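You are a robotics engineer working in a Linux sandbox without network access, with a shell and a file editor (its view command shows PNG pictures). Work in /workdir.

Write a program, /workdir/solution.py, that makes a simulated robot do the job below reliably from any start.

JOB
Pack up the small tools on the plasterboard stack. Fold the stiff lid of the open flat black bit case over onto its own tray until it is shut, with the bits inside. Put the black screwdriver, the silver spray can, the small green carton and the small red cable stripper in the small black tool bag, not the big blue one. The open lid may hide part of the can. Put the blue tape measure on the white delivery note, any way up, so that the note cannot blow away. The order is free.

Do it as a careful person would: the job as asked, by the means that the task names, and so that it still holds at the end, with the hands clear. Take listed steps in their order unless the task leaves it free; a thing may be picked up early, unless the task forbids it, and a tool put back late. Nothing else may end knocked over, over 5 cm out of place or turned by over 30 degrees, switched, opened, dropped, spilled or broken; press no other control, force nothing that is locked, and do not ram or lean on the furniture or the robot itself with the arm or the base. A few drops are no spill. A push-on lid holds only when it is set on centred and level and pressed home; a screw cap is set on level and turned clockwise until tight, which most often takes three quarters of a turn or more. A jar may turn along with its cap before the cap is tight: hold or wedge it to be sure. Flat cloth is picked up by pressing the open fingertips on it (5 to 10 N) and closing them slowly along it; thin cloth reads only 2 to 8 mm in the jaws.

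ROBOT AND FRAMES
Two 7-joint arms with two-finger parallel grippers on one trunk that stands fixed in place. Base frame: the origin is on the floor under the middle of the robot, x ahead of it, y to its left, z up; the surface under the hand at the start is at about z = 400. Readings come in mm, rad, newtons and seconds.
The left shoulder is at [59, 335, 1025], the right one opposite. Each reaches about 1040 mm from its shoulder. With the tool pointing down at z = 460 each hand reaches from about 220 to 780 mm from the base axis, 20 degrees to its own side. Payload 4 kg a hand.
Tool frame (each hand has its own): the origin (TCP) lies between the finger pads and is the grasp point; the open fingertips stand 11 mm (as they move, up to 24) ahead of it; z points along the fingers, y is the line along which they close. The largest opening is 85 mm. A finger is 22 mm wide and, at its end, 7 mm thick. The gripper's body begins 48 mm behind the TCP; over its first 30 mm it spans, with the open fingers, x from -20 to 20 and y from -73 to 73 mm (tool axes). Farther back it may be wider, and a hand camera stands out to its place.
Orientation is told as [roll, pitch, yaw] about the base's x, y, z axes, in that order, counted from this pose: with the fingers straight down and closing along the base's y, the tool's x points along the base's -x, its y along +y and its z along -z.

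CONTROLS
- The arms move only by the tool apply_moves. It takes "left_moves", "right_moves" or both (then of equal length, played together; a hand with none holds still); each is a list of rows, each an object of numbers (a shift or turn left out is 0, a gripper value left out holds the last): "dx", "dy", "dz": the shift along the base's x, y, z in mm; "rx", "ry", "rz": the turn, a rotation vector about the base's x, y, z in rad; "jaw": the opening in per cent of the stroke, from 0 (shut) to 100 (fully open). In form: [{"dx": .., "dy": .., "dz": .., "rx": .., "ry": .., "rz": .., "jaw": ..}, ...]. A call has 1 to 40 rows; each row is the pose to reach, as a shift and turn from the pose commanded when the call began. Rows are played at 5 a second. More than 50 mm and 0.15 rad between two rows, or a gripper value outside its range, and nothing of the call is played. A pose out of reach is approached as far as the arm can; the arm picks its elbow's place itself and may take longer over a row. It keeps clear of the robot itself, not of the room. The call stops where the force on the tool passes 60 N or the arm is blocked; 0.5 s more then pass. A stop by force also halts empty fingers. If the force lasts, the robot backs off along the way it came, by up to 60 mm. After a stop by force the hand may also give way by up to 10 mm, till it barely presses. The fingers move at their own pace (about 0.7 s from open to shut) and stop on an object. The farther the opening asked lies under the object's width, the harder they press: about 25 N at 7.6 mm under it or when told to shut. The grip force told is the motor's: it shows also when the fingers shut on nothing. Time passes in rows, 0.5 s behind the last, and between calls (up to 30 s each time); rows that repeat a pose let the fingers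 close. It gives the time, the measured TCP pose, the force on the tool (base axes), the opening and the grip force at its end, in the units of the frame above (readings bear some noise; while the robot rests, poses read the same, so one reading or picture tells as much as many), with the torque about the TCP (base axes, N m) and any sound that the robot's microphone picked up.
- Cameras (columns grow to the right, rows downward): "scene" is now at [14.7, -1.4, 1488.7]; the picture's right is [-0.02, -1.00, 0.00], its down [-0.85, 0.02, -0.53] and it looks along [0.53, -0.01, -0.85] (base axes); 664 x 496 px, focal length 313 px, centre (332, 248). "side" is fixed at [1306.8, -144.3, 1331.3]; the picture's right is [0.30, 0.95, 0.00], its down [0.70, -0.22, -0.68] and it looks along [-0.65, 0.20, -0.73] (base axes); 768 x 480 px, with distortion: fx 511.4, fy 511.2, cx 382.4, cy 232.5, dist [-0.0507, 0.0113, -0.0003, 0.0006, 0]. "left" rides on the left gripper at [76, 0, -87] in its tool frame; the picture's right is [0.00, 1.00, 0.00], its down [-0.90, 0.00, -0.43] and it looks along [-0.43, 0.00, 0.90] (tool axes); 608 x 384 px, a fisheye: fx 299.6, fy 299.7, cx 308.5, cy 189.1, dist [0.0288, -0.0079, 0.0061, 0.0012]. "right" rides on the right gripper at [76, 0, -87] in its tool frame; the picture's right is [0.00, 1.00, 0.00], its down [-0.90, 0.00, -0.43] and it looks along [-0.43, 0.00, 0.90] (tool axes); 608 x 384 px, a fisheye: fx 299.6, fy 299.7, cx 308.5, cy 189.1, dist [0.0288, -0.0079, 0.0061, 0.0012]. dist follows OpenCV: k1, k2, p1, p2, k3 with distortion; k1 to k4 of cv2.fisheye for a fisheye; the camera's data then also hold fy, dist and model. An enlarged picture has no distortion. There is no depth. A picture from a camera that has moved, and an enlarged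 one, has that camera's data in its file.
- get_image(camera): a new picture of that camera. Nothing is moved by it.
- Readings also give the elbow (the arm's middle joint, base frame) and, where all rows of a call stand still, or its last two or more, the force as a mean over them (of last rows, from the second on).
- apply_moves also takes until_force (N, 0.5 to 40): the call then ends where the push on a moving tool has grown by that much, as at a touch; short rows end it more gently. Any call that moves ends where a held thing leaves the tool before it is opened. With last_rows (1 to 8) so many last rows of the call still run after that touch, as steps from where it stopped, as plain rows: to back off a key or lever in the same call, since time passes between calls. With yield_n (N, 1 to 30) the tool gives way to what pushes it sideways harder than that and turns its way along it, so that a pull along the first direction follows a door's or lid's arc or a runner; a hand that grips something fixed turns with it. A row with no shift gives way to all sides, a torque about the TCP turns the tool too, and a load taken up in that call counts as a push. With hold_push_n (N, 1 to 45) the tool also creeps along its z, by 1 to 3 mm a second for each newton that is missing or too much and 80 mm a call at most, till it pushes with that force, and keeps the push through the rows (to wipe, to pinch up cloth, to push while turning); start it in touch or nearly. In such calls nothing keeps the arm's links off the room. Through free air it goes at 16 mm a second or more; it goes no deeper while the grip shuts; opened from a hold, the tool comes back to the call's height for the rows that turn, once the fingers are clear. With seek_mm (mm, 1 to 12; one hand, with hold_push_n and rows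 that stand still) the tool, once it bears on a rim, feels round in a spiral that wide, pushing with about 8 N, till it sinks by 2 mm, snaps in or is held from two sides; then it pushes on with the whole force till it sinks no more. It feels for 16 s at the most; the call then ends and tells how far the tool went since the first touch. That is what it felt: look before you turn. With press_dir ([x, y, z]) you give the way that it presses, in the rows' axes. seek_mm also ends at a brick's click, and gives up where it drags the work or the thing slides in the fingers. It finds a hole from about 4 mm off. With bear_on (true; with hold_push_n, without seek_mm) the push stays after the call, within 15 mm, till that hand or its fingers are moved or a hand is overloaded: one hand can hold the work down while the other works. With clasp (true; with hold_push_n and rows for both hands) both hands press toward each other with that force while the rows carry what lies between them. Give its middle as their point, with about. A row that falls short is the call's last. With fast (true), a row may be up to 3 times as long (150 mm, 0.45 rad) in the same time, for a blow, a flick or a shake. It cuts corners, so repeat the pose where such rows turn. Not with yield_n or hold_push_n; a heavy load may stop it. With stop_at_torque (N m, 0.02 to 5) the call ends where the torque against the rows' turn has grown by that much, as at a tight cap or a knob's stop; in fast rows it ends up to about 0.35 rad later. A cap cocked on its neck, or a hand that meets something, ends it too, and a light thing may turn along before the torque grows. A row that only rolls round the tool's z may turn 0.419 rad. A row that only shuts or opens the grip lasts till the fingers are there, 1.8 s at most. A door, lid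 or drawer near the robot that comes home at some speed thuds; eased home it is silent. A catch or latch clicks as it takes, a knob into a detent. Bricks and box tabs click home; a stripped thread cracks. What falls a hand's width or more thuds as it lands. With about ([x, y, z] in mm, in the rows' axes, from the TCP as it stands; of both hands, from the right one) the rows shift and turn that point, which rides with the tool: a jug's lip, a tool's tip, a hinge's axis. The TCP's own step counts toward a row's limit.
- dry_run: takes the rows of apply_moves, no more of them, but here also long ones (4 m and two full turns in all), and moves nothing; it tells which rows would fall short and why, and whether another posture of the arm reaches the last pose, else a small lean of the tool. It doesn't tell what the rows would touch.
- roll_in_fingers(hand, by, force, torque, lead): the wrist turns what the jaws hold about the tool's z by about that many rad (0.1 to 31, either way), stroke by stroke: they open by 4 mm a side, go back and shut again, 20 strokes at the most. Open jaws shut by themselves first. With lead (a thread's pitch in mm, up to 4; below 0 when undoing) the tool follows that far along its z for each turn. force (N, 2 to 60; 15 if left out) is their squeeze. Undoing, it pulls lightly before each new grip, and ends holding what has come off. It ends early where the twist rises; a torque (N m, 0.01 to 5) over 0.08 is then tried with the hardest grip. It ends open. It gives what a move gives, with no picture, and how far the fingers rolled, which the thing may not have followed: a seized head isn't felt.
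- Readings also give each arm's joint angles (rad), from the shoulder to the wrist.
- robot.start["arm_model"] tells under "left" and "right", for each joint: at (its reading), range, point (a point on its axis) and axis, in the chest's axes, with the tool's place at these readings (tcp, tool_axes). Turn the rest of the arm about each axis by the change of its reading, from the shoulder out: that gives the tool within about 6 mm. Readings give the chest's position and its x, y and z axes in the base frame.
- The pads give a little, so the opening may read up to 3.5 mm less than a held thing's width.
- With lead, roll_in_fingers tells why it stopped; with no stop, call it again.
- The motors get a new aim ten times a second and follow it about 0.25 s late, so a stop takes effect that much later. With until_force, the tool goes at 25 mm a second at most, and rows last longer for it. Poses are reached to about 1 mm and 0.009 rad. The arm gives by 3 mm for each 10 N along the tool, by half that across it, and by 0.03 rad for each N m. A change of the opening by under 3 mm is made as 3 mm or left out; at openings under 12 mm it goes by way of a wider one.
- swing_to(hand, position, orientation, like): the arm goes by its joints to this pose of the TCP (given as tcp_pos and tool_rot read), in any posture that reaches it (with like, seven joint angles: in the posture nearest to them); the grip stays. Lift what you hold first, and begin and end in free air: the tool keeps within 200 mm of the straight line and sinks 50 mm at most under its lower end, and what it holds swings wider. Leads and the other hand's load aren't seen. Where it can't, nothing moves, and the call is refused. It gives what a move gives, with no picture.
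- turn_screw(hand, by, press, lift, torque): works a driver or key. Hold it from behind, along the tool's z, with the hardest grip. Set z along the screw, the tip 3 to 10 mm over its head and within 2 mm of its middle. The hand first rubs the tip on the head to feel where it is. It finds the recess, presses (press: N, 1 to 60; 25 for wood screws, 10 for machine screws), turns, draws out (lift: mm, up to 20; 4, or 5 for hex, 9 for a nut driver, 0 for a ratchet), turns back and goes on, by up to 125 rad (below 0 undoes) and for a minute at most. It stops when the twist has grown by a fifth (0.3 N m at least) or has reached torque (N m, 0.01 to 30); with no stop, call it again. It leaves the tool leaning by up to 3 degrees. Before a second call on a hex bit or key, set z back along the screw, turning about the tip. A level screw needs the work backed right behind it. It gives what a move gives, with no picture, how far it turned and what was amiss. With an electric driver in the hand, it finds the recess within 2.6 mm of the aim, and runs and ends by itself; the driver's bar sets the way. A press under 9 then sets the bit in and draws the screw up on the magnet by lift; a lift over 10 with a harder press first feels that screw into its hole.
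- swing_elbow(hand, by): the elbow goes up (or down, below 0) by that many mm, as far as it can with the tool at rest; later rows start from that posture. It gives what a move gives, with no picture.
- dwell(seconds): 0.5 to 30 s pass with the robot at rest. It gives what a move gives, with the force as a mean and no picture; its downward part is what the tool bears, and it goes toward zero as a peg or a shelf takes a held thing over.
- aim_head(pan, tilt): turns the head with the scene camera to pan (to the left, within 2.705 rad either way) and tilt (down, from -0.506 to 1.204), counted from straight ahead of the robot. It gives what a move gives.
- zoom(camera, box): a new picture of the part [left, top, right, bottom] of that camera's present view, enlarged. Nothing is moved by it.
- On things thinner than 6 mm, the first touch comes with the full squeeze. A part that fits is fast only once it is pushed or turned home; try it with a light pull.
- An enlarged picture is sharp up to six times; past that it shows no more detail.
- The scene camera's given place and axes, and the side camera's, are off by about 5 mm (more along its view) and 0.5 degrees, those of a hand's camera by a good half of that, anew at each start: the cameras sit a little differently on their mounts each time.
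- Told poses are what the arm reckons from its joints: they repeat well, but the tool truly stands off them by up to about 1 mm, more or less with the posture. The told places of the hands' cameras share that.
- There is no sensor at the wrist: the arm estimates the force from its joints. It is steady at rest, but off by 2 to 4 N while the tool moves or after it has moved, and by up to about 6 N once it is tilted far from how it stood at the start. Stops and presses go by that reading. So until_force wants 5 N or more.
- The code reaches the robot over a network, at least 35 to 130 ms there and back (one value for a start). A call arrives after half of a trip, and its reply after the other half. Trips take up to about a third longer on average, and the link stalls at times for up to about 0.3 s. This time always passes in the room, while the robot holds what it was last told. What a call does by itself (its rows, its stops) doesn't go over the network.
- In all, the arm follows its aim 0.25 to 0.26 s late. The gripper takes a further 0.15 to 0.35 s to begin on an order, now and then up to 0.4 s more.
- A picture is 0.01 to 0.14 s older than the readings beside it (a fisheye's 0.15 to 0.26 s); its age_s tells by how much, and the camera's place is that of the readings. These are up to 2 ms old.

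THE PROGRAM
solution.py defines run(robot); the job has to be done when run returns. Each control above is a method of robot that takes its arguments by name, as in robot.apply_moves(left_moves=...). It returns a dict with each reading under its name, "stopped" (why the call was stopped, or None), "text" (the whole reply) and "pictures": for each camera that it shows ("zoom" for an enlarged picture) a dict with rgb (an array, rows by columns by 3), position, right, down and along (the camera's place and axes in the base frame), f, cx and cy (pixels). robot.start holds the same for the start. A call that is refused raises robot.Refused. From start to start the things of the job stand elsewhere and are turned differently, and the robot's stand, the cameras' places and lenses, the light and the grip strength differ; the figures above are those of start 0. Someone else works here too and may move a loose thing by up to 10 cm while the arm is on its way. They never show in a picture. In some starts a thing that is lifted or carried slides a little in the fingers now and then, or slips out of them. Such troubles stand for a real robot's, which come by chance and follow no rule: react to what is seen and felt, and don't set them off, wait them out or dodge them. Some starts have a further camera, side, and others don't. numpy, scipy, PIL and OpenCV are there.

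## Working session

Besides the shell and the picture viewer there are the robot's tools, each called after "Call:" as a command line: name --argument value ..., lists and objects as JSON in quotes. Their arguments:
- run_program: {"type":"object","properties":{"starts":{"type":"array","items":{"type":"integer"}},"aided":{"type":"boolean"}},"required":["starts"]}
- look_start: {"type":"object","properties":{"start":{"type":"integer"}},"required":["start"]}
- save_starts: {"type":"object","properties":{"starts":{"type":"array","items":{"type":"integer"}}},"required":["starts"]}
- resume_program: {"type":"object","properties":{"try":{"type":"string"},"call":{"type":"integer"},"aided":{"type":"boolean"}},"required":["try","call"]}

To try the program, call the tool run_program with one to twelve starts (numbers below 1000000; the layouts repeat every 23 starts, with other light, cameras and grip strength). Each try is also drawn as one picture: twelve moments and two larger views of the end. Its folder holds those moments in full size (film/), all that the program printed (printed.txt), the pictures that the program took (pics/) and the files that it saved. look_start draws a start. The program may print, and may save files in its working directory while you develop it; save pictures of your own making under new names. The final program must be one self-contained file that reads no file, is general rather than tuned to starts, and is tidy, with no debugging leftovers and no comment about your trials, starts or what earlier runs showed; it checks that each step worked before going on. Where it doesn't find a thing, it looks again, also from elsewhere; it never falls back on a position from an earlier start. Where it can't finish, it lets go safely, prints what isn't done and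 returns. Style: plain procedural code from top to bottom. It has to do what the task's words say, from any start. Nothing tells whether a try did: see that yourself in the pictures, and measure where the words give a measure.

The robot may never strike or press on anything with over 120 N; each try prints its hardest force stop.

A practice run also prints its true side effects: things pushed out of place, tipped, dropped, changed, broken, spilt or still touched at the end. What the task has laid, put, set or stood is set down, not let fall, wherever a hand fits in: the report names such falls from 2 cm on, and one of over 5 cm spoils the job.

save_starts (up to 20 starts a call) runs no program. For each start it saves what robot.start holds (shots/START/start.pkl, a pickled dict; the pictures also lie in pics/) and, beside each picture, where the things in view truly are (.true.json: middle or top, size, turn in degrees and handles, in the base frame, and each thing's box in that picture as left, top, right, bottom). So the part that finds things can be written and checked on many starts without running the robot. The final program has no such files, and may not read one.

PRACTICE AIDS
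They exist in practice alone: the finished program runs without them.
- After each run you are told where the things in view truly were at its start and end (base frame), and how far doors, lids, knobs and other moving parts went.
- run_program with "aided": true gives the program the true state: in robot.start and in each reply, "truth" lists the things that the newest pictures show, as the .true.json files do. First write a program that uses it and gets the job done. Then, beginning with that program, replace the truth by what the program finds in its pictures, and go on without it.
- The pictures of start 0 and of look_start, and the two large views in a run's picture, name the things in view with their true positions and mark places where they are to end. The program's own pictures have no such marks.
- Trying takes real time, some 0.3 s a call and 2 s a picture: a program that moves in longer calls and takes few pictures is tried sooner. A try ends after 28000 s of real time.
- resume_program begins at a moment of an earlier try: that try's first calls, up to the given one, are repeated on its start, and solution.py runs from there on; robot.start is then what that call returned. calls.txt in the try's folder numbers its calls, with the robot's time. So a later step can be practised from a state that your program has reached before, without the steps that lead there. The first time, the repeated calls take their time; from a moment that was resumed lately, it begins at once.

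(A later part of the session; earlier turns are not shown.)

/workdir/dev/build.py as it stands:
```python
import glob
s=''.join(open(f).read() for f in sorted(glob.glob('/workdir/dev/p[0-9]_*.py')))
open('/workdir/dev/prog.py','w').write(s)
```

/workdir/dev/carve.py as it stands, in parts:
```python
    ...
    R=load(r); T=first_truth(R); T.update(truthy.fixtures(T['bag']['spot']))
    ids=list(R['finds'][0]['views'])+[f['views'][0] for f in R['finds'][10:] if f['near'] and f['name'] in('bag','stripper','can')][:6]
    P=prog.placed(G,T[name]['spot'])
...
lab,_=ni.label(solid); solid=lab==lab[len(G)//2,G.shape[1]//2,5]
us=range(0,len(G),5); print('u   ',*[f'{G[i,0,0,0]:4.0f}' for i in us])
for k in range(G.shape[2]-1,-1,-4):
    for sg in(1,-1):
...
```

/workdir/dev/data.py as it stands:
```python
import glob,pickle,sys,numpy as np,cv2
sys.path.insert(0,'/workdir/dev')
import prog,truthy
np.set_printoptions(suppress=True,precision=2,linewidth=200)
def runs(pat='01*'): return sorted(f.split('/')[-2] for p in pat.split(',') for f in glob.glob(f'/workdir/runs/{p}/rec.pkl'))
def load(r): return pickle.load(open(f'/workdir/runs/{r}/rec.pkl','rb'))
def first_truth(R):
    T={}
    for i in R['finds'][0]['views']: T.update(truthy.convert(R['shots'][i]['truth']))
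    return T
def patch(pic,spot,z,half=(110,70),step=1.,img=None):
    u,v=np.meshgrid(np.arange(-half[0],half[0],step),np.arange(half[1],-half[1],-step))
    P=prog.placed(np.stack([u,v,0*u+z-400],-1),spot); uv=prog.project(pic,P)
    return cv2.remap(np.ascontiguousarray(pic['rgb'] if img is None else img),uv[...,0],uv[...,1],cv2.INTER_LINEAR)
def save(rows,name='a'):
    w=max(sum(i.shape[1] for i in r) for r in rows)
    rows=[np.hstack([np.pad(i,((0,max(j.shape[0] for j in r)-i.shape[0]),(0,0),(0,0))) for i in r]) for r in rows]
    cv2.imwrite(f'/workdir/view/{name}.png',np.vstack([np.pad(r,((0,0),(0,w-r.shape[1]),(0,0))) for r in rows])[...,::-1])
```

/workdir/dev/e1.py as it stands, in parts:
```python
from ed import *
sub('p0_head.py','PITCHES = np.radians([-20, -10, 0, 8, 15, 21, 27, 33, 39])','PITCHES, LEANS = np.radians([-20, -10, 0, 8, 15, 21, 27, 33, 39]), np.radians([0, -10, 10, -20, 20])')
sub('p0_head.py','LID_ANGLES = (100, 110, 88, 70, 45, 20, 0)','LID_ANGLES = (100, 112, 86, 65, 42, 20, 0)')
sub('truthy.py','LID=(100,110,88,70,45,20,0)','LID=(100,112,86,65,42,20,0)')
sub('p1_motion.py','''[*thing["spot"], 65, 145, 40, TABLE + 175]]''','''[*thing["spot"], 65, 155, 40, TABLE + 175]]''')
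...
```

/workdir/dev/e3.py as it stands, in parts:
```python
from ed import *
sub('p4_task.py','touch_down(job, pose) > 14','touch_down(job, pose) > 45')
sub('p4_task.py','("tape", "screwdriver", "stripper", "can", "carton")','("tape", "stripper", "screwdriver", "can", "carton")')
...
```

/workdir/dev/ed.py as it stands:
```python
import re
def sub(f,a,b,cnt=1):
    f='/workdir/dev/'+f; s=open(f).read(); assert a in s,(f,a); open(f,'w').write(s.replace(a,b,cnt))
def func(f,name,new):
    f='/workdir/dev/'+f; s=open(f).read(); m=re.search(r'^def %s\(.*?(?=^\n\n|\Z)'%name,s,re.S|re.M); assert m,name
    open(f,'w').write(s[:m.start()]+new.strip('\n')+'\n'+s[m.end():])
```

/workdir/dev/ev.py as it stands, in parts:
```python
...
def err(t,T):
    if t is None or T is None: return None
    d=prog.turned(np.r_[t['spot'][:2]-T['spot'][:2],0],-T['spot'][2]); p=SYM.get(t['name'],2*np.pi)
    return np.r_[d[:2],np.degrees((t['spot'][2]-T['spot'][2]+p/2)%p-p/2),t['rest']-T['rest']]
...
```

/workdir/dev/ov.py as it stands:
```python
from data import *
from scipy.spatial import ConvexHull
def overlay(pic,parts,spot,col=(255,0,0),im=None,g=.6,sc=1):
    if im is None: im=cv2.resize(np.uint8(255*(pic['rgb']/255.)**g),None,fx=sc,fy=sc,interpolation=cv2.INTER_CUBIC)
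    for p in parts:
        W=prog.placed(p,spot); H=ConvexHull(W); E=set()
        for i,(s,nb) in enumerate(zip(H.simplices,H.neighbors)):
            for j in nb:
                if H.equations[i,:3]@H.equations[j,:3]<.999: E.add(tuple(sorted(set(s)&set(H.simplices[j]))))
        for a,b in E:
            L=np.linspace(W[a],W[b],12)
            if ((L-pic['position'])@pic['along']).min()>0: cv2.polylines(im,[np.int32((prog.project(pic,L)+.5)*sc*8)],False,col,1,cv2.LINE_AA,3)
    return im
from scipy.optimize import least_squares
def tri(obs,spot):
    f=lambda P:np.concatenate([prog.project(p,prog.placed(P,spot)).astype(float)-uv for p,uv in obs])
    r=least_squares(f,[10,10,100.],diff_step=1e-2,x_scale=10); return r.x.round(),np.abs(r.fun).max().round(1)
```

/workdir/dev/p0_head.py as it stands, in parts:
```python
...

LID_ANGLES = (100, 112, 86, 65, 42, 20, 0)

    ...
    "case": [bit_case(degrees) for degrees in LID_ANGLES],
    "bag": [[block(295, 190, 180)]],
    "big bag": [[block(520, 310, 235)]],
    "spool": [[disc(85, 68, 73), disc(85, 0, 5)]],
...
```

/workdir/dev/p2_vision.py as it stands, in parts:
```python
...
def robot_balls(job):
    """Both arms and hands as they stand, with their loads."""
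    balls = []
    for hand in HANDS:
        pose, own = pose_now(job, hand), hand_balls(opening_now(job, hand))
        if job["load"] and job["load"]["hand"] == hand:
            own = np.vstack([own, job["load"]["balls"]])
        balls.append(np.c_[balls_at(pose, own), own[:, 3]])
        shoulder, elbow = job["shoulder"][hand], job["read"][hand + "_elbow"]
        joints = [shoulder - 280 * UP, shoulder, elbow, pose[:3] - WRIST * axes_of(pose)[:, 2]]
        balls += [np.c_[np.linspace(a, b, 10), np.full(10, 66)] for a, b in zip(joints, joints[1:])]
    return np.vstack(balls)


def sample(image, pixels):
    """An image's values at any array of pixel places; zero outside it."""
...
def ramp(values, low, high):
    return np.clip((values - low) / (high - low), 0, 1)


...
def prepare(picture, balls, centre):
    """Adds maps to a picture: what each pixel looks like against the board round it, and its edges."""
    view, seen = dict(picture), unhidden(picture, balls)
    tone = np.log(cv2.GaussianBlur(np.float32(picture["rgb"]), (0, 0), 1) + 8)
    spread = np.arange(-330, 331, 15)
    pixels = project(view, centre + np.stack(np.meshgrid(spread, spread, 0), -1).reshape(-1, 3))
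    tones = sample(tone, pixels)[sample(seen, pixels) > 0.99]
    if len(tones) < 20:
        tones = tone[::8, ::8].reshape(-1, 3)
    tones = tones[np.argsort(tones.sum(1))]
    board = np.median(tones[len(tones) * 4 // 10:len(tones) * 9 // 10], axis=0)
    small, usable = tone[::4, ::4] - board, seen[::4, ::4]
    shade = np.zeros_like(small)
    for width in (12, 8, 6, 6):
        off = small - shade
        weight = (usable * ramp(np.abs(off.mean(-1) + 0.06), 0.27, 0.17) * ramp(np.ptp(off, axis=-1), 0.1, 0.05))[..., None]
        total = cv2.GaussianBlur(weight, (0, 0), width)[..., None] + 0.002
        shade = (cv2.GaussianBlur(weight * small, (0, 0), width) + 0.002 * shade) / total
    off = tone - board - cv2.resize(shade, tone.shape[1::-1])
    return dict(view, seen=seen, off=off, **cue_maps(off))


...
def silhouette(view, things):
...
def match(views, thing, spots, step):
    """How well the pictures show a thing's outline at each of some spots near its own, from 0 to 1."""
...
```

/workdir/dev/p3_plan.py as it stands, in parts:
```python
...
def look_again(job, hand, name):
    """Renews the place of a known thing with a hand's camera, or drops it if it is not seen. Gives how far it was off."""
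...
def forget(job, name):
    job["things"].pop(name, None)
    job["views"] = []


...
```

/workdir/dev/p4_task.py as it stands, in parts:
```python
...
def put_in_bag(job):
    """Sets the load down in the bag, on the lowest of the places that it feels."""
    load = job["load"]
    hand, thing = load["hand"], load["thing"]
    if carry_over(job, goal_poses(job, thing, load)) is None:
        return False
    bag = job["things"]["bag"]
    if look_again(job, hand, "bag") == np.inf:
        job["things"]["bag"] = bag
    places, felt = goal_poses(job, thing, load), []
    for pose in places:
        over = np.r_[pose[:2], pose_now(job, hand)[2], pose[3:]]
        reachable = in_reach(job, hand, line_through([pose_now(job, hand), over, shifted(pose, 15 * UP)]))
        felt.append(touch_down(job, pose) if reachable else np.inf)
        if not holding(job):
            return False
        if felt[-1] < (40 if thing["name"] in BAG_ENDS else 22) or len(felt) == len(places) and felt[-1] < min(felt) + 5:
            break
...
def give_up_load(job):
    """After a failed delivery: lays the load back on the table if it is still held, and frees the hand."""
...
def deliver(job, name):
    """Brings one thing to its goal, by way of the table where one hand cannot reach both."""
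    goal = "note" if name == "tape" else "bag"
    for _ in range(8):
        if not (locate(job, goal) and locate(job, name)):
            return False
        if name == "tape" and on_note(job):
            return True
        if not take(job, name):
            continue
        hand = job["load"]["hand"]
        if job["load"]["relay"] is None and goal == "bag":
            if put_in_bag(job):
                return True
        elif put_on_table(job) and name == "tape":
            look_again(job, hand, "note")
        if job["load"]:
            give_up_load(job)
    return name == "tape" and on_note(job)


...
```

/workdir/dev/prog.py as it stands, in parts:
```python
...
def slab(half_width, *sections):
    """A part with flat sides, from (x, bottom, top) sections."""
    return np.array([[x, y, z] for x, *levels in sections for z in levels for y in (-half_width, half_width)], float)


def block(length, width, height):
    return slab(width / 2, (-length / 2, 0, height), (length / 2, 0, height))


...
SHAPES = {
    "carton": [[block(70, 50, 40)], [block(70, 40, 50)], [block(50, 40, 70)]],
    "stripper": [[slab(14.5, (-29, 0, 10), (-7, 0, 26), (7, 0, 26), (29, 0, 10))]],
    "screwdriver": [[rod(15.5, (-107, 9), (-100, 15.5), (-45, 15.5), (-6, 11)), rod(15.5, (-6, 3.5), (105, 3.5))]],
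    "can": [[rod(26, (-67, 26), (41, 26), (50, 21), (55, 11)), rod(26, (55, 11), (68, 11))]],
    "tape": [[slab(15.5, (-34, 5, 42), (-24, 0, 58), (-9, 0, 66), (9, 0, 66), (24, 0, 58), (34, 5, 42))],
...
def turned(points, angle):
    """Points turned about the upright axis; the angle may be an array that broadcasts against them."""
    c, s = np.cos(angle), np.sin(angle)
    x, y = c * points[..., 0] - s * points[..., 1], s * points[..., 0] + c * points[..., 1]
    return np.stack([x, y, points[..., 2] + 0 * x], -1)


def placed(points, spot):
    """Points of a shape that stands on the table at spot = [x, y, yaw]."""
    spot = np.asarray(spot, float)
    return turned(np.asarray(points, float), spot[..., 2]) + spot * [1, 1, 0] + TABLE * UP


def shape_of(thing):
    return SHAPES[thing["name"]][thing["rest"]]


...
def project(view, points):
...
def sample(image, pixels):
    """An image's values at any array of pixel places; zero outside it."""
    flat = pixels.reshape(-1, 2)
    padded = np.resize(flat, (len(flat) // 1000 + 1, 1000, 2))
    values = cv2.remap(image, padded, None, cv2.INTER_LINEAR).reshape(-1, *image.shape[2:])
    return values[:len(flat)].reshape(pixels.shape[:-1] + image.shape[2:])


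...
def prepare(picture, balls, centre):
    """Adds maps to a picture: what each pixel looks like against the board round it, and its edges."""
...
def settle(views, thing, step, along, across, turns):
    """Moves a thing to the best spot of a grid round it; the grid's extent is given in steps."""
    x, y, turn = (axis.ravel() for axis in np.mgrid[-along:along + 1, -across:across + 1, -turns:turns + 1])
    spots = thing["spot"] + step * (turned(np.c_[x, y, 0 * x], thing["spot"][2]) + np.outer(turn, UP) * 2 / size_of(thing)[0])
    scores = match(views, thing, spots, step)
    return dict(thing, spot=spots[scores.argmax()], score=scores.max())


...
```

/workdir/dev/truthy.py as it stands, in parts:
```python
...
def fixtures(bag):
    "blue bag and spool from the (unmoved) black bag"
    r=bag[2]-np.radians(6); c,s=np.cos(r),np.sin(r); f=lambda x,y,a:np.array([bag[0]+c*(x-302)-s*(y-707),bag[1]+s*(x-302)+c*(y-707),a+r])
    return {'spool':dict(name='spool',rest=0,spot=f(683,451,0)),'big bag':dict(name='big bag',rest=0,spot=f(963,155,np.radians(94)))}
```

```bash
cd /workdir/dev; cat > fit2.py <<'E'
from data import *
from ev import err
import multiprocessing as mp
cv2.setNumThreads(1)
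from prog import slab,block
name='bag'
D=[]
for r in runs('01[23]*')+runs('011*')+runs('010*')[::2]:
    R=load(r); T=first_truth(R); T.update(truthy.fixtures(T['bag']['spot']))
    sets=[(R['finds'][0]['views'],T[name])]+[(f['views'],f['truth']) for f in R['finds'][10:] if f['name']==name and f['near']][:2]
    for ids,t in sets:
      V=[prog.prepare(s['picture'],s['balls'],s['centre']) for s in [R['shots'][i] for i in ids] if s['picture'].get('model')=='fisheye']
      V=[dict({k:v[k] for k in v if k not in('cues','off','rgb')},blurred={},layers=[np.dstack([v['cues'][name],v['plain'],v['seen']]),v['edges']]) for v in V]
      D.append((V,t))
def mk(bl,bw,bz,w,t1,a,e,t2): return [block(bl,bw,bz),block(2*a,2*w,t1),slab(w,(a,0,t1),(e,0,t2)),slab(w,(-a,0,t1),(-e,0,t2))]
M=[[block(295,190,180)],mk(304,206,135,88,172,100,150,197),mk(300,200,120,88,172,100,150,197),mk(300,200,100,92,170,100,150,197),mk(300,196,135,86,175,80,148,200),mk(296,204,110,90,166,90,150,194)]
def go(k):
    prog.SHAPES[name]=[M[k]]; E=[]
    for V,t in D:
        q=dict(t,spot=t['spot']+[5,-5,.02])
        for st in(12,6,3,1.5): q=prog.settle(V,q,st,2,2,2)
        E.append(np.r_[err(q,t)[:3],q['score'],len(V)])
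    E=np.array(E); o=f'model {k}'
    for m in (E[:,4]>4,E[:,4]==4,E[:,4]==1): o+=f'\n   {m.sum()} mean {E[m,:4].mean(0)} sd {E[m,:3].std(0)} max {np.abs(E[m,:3]).max(0)} min score {E[m,3].min():.2f}'
    return o
with mp.Pool(2) as P: print(*P.map(go,range(len(M))),sep='\n')
E
time python3 fit2.py
```

```text
model 0
   8 mean [ 6.72 -4.76 -1.77  0.38] sd [3.4  1.65 1.13] max [11.34  7.36  3.52] min score 0.34
   11 mean [ 4.7  -5.63 -2.03  0.33] sd [5.2  4.95 1.88] max [12.78 17.23  7.01] min score 0.29
   38 mean [ 8.58  3.09 -2.33  0.26] sd [17.97  7.51  3.82] max [42.07 16.01  8.76] min score 0.17
model 1
   8 mean [ 4.13  5.45 -0.62  0.38] sd [2.47 1.79 0.91] max [6.94 7.16 1.68] min score 0.34
   11 mean [ 3.97  2.72 -0.96  0.32] sd [4.07 4.26 1.64] max [11.14  9.49  4.51] min score 0.27
   38 mean [ 2.9   0.52 -1.41  0.21] sd [18.99 12.3   4.06] max [43.08 19.74  9.6 ] min score 0.14
model 2
   8 mean [ 4.57  3.19 -0.93  0.38] sd [2.55 1.61 1.25] max [7.39 5.25 2.29] min score 0.34
   11 mean [ 3.5  -1.09 -2.29  0.32] sd [3.97 3.97 1.67] max [11.35  8.51  5.16] min score 0.29
   38 mean [ 3.5  -2.58 -1.24  0.23] sd [15.79 11.12  4.23] max [37.66 21.77  9.74] min score 0.17
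model 3
   8 mean [ 4.    2.24 -1.07  0.38] sd [2.32 1.46 0.93] max [7.36 3.76 2.29] min score 0.35
   11 mean [ 2.44 -0.47 -1.41  0.33] sd [4.11 4.46 1.02] max [7.85 6.92 3.44] min score 0.31
   38 mean [ 1.61 -0.34 -1.13  0.24] sd [15.61 10.03  3.86] max [44.52 23.05  8.59] min score 0.17
model 4
   8 mean [ 5.4   0.16 -1.07  0.38] sd [2.66 1.26 0.93] max [8.65 2.08 2.29] min score 0.34
   11 mean [ 4.3  -0.91 -0.94  0.31] sd [5.31 4.03 1.53] max [13.    9.74  4.58] min score 0.28
   38 mean [ 3.77 -0.62 -1.91  0.24] sd [14.11 11.98  4.23] max [32.89 23.79  9.17] min score 0.15
model 5
   8 mean [ 4.63  3.93 -1.22  0.37] sd [2.49 1.35 1.05] max [8.83 6.58 2.29] min score 0.34
   11 mean [ 2.55  0.81 -1.67  0.33] sd [2.65 4.91 1.05] max [5.36 9.82 4.01] min score 0.31
   38 mean [ 2.27 -4.73 -0.98  0.23] sd [13.22 12.65  4.25] max [29.8  21.76  9.17] min score 0.16
real	0m19.737s
user	0m21.635s
sys	0m4.085s
```

```bash
cd /workdir/dev; cat > e4.py <<'E'
from ed import *
sub('truthy.py','f(963,155,np.radians(94))','f(963,158,np.radians(91.5))')
sub('p0_head.py','''LID_ANGLES = (''','''def tool_bag(belly, rim_width, sag_length, sag_top, end_top):
    """An open bag: a wide belly under a narrower rim that sags along its sides."""
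    ends = [slab(rim_width / 2, (side * sag_length / 2, 0, sag_top), (side * belly[0] / 2, 0, end_top)) for side in (-1, 1)]
    return [block(*belly), block(sag_length, rim_width, sag_top), *ends]


LID_ANGLES = (''')
sub('p0_head.py','[[block(295, 190, 180)]]','[tool_bag((300, 200, 100), 184, 200, 170, 197)]')
sub('p0_head.py','[[block(520, 310, 235)]]','[tool_bag((505, 318, 134), 292, 260, 219, 258)]')
sub('p4_task.py','''    bag = job["things"]["bag"]
    if look_again(job, hand, "bag") == np.inf:
        job["things"]["bag"] = bag
''','')
sub('p4_task.py','''            if put_in_bag(job):
                return True
''','''            if put_in_bag(job):
                return True
''')
sub('p4_task.py','''        if job["load"]:
            give_up_load(job)
''','''        if job["load"]:
            give_up_load(job)
            forget(job, goal)
''')
E
python3 e4.py; python3 build.py; time python3 ev.py survey all '01[123]*'; time python3 ev.py near carton,stripper,tape,screwdriver,can,note,case '01[123]*'
```

```text
bag         16/16 mean [ 2.7  0.9 -1.3] sd [3.9 3.2 1.3] score [0.33 0.34 0.36] cpu 1.7
big bag     10/16 mean [ 1.2 -2.5 -1.5] sd [7.3 4.8 1.7] score [0.22 0.22 0.25] cpu 1.4
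     big bag 011_start15 0 [-71. -88.  87.   0.] 0.26
     big bag 011_start18 0 [16. 20.  3.  0.] 0.29
     big bag 012_start15 0 [-92. -92.  87.   0.] 0.24
     big bag 012_start19 0 [17. 16.  4.  0.] 0.26
     big bag 013_start21 0 [19. 16.  3.  0.] 0.26
     big bag 013_start22 0 [19. 16.  3.  0.] 0.29
spool       10/16 mean [3.6 4.5 0. ] sd [2.1 1.9 0. ] score [0.18 0.18 0.24] cpu 0.2
     spool 011_start11 0 [-0. 10.  0.  0.] 0.32
     spool 011_start13 0 [10.  4. -0.  0.] 0.19
     spool 011_start14 0 [6. 8. 0. 0.] 0.26
     spool 011_start16 0 [ -36. -851.   -0.    0.] 0.08
     spool 012_start13 0 [11.  3.  0.  0.] 0.18
     spool 013_start13 0 [11.  3.  0.  0.] 0.17
case        13/16 mean [ 1.2 -1.6  0.8] sd [2.6 2.  0.7] score [0.46 0.47 0.53] cpu 3.2
     case 011_start18 0 [321. 297.  14.   3.] 0.45
     case 012_start15 0 [348. 181.  14.   3.] 0.43
     case 013_start2 0 [361. 120.  13.   4.] 0.37
note        15/16 mean [ 2.4  0.3 -0.1] sd [2.1 2.5 0.7] score [0.63 0.67 0.71] cpu 0.4
     note 011_start16 0 [0. 7. 0. 0.] 0.59
carton      15/16 mean [-0.3 -0.2  0.5] sd [3.2 2.9 1.1] score [0.45 0.51 0.57] cpu 0.5
     carton 012_start19 0 [5. 1. 1. 1.] 0.56
stripper    16/16 mean [ 1.4  1.2 -0.5] sd [3.2 1.5 1.6] score [0.45 0.5  0.57] cpu 0.3
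tape        16/16 mean [-0.4 -0.  -0.7] sd [2.9 3.3 0.9] score [0.34 0.46 0.56] cpu 0.5
screwdriver 16/16 mean [1.3 1.7 0.2] sd [1.7 3.1 1.2] score [0.28 0.29 0.36] cpu 0.9
can         3/16 mean [-1.9 -0.1 -1.8] sd [1.5 0.8 0.9] score [0.16 0.17 0.17] cpu 1.1
     can 011_start11 0 [ 551. -820.   40.    0.] 0.25
     can 011_start12 0 [ 10. -25.  28.   0.] 0.18
     can 011_start13 0 [ 328. -172. -151.    0.] 0.16
     can 011_start16 0 [ 333. -177.   36.    0.] 0.18
     can 011_start17 0 [-15. -23.  12.   0.] 0.18
     can 011_start18 0 [-17.  -2.  -1.   0.] 0.21
case        45/56 mean [ 0.2 -1.5  0.1] sd [2.4 2.3 0.5] score [0.4  0.43 0.55] cpu 0.5
     case 011_start11 10 [   5.   -4. -179.    0.] 0.46
     case 011_start12 10 [  6.  -1. 180.   0.] 0.53
     case 011_start13 10 [  0.   1. 179.   0.] 0.49
     case 011_start14 10 [  0.  -3. 179.   0.] 0.48
     case 011_start16 9 [-14.  -9.   0.   5.] 0.43
     case 011_start16 10 [ 10.  -4. 180.   0.] 0.51
note        17/17 mean [ 2.3  0.8 -0.1] sd [1.9 1.9 0.2] score [0.59 0.72 0.78] cpu 0.1
carton      50/51 mean [ 0.2  0.3 -0. ] sd [1.9 1.8 0.7] score [0.44 0.6  0.69] cpu 0.2
     carton 011_start12 28 [ 9.  2. -1.  2.] 0.46
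stripper    42/44 mean [ 2.   0.9 -0. ] sd [2.8 2.2 0.9] score [0.47 0.5  0.6 ] cpu 0.1
     stripper 011_start12 19 [14. -0. -3.  0.] 0.35
     stripper 012_start13 22 [-17. -27.  -4.   0.] 0.47
tape        54/54 mean [-1.3  0.9 -0.5] sd [2.9 2.2 1.5] score [0.3  0.37 0.42] cpu 0.2
screwdriver 29/34 mean [ 0.2  1.3 -0.2] sd [2.8 2.3 1.6] score [0.26 0.29 0.38] cpu 0.2
     screwdriver 011_start13 25 [ 1.  8. -1.  0.] 0.3
     screwdriver 012_start13 16 [ 1.  8. -1.  0.] 0.29
     screwdriver 012_start13 18 [-0.  8. -1.  0.] 0.3
     screwdriver 012_start20 16 [16.  3.  2.  0.] 0.34
     screwdriver 012_start20 17 [9. 1. 0. 0.] 0.32
can         59/68 mean [ 0.4 -0.3  0.4] sd [2.4 2.2 0.9] score [0.19 0.22 0.25] cpu 0.2
     can 011_start13 94 [141. -70.  40.   0.] 0.29
     can 011_start14 25 [ 151.  -72. -111.    0.] 0.32
     can 012_start19 27 [-1.  9.  4.  0.] 0.24
     can 012_start20 26 [-3.  7.  3.  0.] 0.21
     can 012_start20 27 [  88.  -68. -141.    0.] 0.24
     can 013_start13 32 [-3.  8.  1.  0.] 0.2
real	1m32.511s
user	2m40.967s
sys	0m2.890s

real	0m43.316s
user	1m14.085s
sys	0m2.431s
```

```bash
cd /workdir/dev; cat > c4.py <<'E'
from data import *
rows=[]
for r in sys.argv[1:]:
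    R=load(r); V=[prog.prepare(s['picture'],s['balls'],s['centre']) for s in [R['shots'][i] for i in R['finds'][0]['views']] if s['picture'].get('model')=='fisheye']
    c=R['shots'][0]['centre']; a=np.arctan2(c[1],c[0])
    u,v=np.meshgrid(np.arange(750,-750,-3.),np.arange(1200,100,-3.)); P=prog.placed(np.stack([v,u,0*u],-1),[0,0,a])
    W=np.array([prog.sample(x['seen'],prog.project(x,P)) for x in V]); PL=np.array([prog.sample(x['plain'],prog.project(x,P)) for x in V])
    RG=np.array([prog.sample(np.float32(x['rgb']),prog.project(x,P)) for x in V])
    rgb=(RG*W[...,None]).sum(0)/(W.sum(0)[...,None]+1e-3); pl=(PL*W).sum(0)/(W.sum(0)+.3)
    cn=(np.array([prog.sample(x['cues']['can'],prog.project(x,P+[0,0,35])) for x in V])*W).sum(0)/(W.sum(0)+.3)
    rows.append([np.uint8(255*(rgb/255)**.7),np.uint8(255*np.dstack([pl]*3)),np.uint8(255*np.dstack([cn]*3))])
save(rows)
E
python3 c4.py 012_start15 013_start21 012_start19
```

```text
(no output)
```

View /workdir/view/a.png

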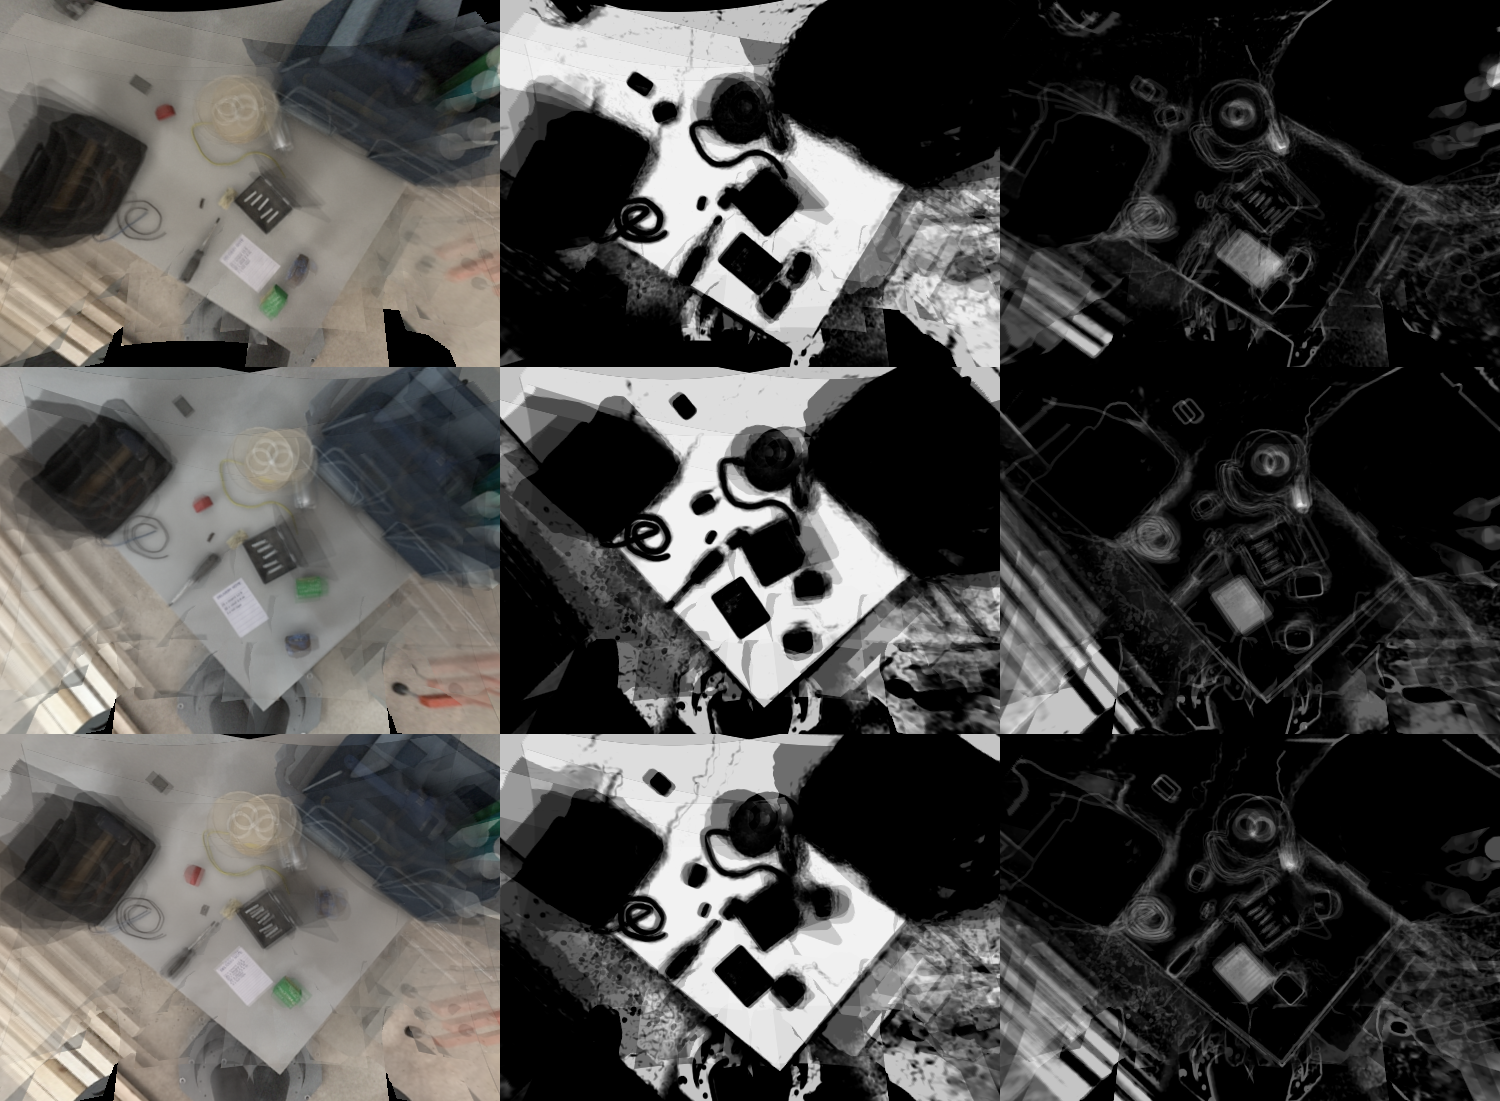

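```bash
cd /workdir/dev; cat > c5.py <<'E'
from ov import *
import ev
r=sys.argv[1]; names=sys.argv[2].split(','); ids=[int(i) for i in sys.argv[3:]]
R=load(r); T=first_truth(R); T.update(truthy.fixtures(T['bag']['spot']))
V={i:prog.prepare(R['shots'][i]['picture'],R['shots'][i]['balls'],R['shots'][i]['centre']) for i in ids}
O=[x for x in pickle.load(open('/tmp/ev.pkl','rb')) if x[0]==r and x[2] in names and x[1] in(0,*ids)]
rows=[]
for i in ids:
    v=V[i]; im=None
    for x in O:
        if x[3] and x[1] in (0,i): im=overlay(v,prog.shape_of(x[3]),x[3]['spot'],im=im)
    if im is None: im=overlay(v,[],0)
    rows.append([im,np.uint8(255*np.dstack([v['cues'][names[0]],v['cues'][names[-1]],v['plain']])*(.3+.7*v['seen'][...,None]))])
save(rows)
E
python3 ev.py survey 'big bag,spool' '01[23]*'; python3 c5.py 012_start19 'big bag,spool' 1 2 5
```

```text
big bag     4/8 mean [-1.3 -2.8 -0.7] sd [2.5 5.2 0.9] score [0.26 0.27 0.28] cpu 2.4
     big bag 012_start15 0 [-92. -92.  87.   0.] 0.24
     big bag 012_start19 0 [17. 16.  4.  0.] 0.26
     big bag 013_start21 0 [19. 16.  3.  0.] 0.26
     big bag 013_start22 0 [19. 16.  3.  0.] 0.29
spool       6/8 mean [4.2 4.8 0. ] sd [2.3 2.1 0. ] score [0.18 0.18 0.23] cpu 0.3
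     spool 012_start13 0 [11.  3.  0.  0.] 0.18
     spool 013_start13 0 [11.  3.  0.  0.] 0.17
```

View /workdir/view/a.png

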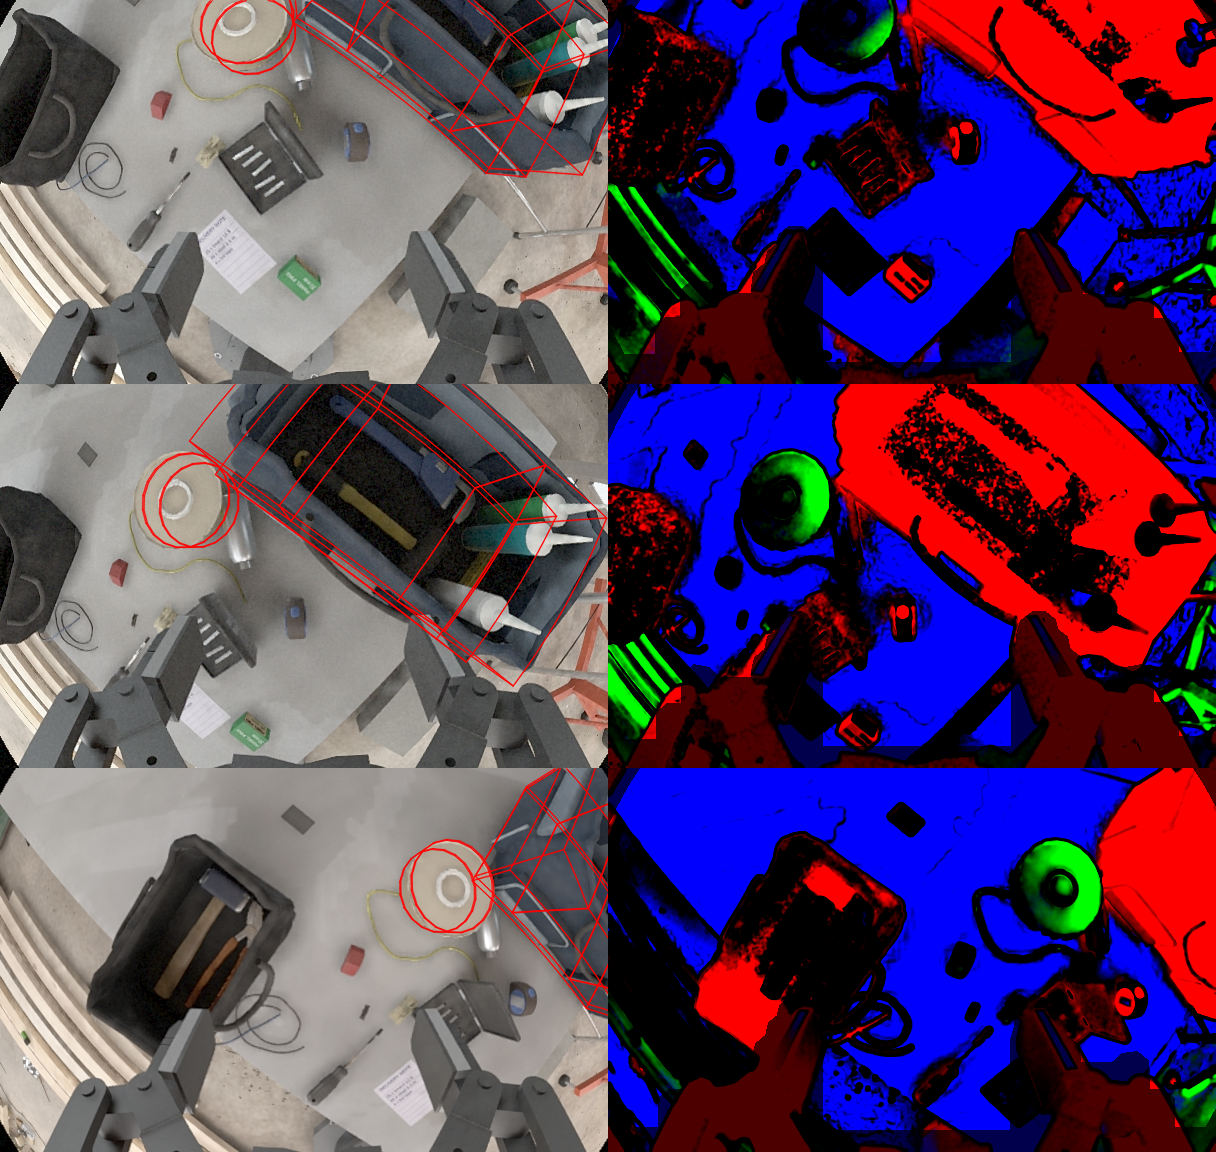

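```bash
cd /workdir/dev; sed -i "s/us=range(0,len(G),5)/us=range(2,len(G),6)/; s/range(G.shape\[2\]-1,-1,-4)/range(G.shape[2]-1,-1,-5)/; s/('bag','stripper','can')\]\[:6\]/('tape','case','can')][:9]/" carve.py; python3 carve.py 'big bag'
```

```text
222
u    -298 -262 -226 -190 -154 -118  -82  -46  -10   26   62   98  134  170  206  242  278
z288  -40  -64    8  146  188  218  200  194  200  194  200  194  200  176  152  134  146  u: 308.0
z288 -220 -220 -220 -220 -220 -220 -220 -220 -220 -220 -220 -220 -220 -220 -220 -220 -220  u: -226.0
z258  -94  -82  128  152  218  206  194  194  194  194  188  200  206  188  152  128  128  u: 308.0
z258 -220 -220 -220 -220 -220 -220 -220 -220 -220 -220 -220 -220 -220 -220 -220 -220 -220  u: -250.0
z228 -148  110  134  176  212  194  188  188  194  194  194  194  212  194  158  134  110  u: 308.0
z228 -220 -160 -166 -112 -148 -220 -220 -220 -220 -220 -220 -220 -220 -220 -220 -220 -220  u: -274.0
z198   62  116  140  194  212  188  188  188  194  194  188  188  194  206  170  140  116  u: 308.0
z198 -190 -184 -166 -184 -178 -220 -220 -220 -220 -220 -220 -220 -220 -220 -220 -220 -220  u: -298.0
z168   62  122  158  188  188  188  182  188  194  194  188  188  194  200  188  146  128  u: 308.0
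z168 -220 -220 -148 -208 -208 -196 -220 -220 -220 -220 -220 -220 -220 -220 -220 -220 -220  u: -310.0
z138   92  128  170  194  182  182  182  188  194  194  188  182  200  206  200  158  128  u: 308.0
z138 -220 -196 -172 -220 -220 -220 -220 -220 -220 -220 -220 -220 -220 -220 -220 -220 -220  u: -310.0
z108   92  140  170  182  176  176  182  188  188  188  188  182  188  194  194  164  128  u: 308.0
z108 -220 -202 -202 -220 -220 -220 -220 -220 -220 -220 -220 -220 -220 -220 -220 -220 -220  u: -310.0
z 78   98  128  170  176  176  176  182  182  176  176  182  182  182  194  194  176  134  u: 302.0
z 78 -220 -220 -220 -220 -220 -220 -220 -220 -220 -220 -220 -220 -220 -220 -220 -220 -220  u: -310.0
z 48   92  128  170  170  170  176  176  164  164  164  164  170  176  182  182  164  122  u: 290.0
z 48 -220 -220 -220 -220 -220 -220 -220 -220 -220 -220 -220 -220 -220 -220 -220 -220 -220  u: -310.0
z 18   80  134  158  164  164  170  164  152  152  152  146  152  158  158  170  152   80  u: 284.0
z 18 -220 -220 -220 -220 -220 -220 -220 -220 -220 -220 -220 -220 -220 -220 -220 -220 -220  u: -310.0
```

```bash
cd /workdir/dev; python3 - <<'E'
from ed import *
sub('p2_vision.py','''    small, usable = tone[::4, ::4] - board, seen[::4, ::4]
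''','''    small = tone[::4, ::4] - board
    usable = seen[::4, ::4] * ramp(np.ptp(small, axis=-1), 0.11, 0.05)
''')
sub('p2_vision.py','''    return np.vstack(balls)


def sample''','''    return np.vstack(balls + [np.linspace([0, 0, 0, 170], [0, 0, 1000, 130], 10)])


def sample''')
E
python3 build.py
cat > fit.py <<'E'
from data import *
from ev import err
import multiprocessing as mp
cv2.setNumThreads(1)
def barrel(p): return [np.array([[sx*x,sy*y,z] for x,y,z in p.reshape(-1,3) for sx in(-1,1) for sy in(-1,1)],float)]
name='big bag'; D=[]
for r in runs('01[23]*')+runs('011*')[::2]:
    R=load(r); T=first_truth(R); T.update(truthy.fixtures(T['bag']['spot']))
    V=[prog.prepare(s['picture'],s['balls'],s['centre']) for s in [R['shots'][i] for i in R['finds'][0]['views']] if s['picture'].get('model')=='fisheye']
    V=[dict({k:v[k] for k in v if k not in('cues','off','rgb')},blurred={},layers=[np.dstack([v['cues'][name],v['plain'],v['seen']*(1-prog.silhouette(v,[T['bag'],T['spool']]))]),v['edges']]) for v in V]
    D.append((V,T[name]))
def go(k):
    p=np.array([0,0,0, 230,165,0, 260,120,0, 235,172,100, 265,120,100, 150,150,215, 235,130,245, 260,90,255.]) if k else np.array([0,0,0, 240,160,0, 240,175,90, 120,160,210, 255,120,250.])
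    def f(p,step):
        prog.SHAPES[name]=[barrel(p[3:])]; s=0
        for V,t in D:
            spot=t['spot']+prog.turned(np.r_[p[:2],0],t['spot'][2])+[0,0,p[2]/200]
            s+=prog.match(V,dict(t,spot=spot),spot[None],step)[0]
        return s/len(D)
    for step,d in((20,12),(12,6),(8,4),(5,3)):
        best=f(p,step)
        for it in range(5):
            for i in range(len(p)):
                if p[i]==0 and i>2: continue
                for sg in(1,-1):
                    q=p.copy(); q[i]+=sg*d; v=f(q,step)
                    if v>best: best,p=v,q; break
    f(p,5); E=[]
    for V,t in D:
        t=dict(t,spot=t['spot']+prog.turned(np.r_[p[:2],0],t['spot'][2])+[0,0,p[2]/200]); q=dict(t,spot=t['spot']+[10,-10,.04])
        for st in(20,10,5,2.5): q=prog.settle(V,q,st,2,2,2)
        E.append(err(q,t)[:3])
    print(p,round(best,3),'mean',np.mean(E,0),'sd',np.std(E,0),flush=True)
with mp.Pool(2) as P: P.map(go,[0,1])
E
time python3 fit.py
```

```text
[  6.   0.   0. 270. 160.   0. 215. 184. 102. 173. 146. 228. 261. 111. 259.] 0.291 mean [0.97 0.31 0.44] sd [2.26 6.68 1.81]
[  0.   0.   6. 239. 165.   0. 280.  93.   0. 219. 187.  85. 277. 132. 128. 150. 150. 215. 245. 122. 257. 258. 110. 251.] 0.315 mean [ 0.25 -2.13 -0.91] sd [3.24 3.04 1.49]
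real	0m34.505s
user	0m47.976s
sys	0m3.009s
```

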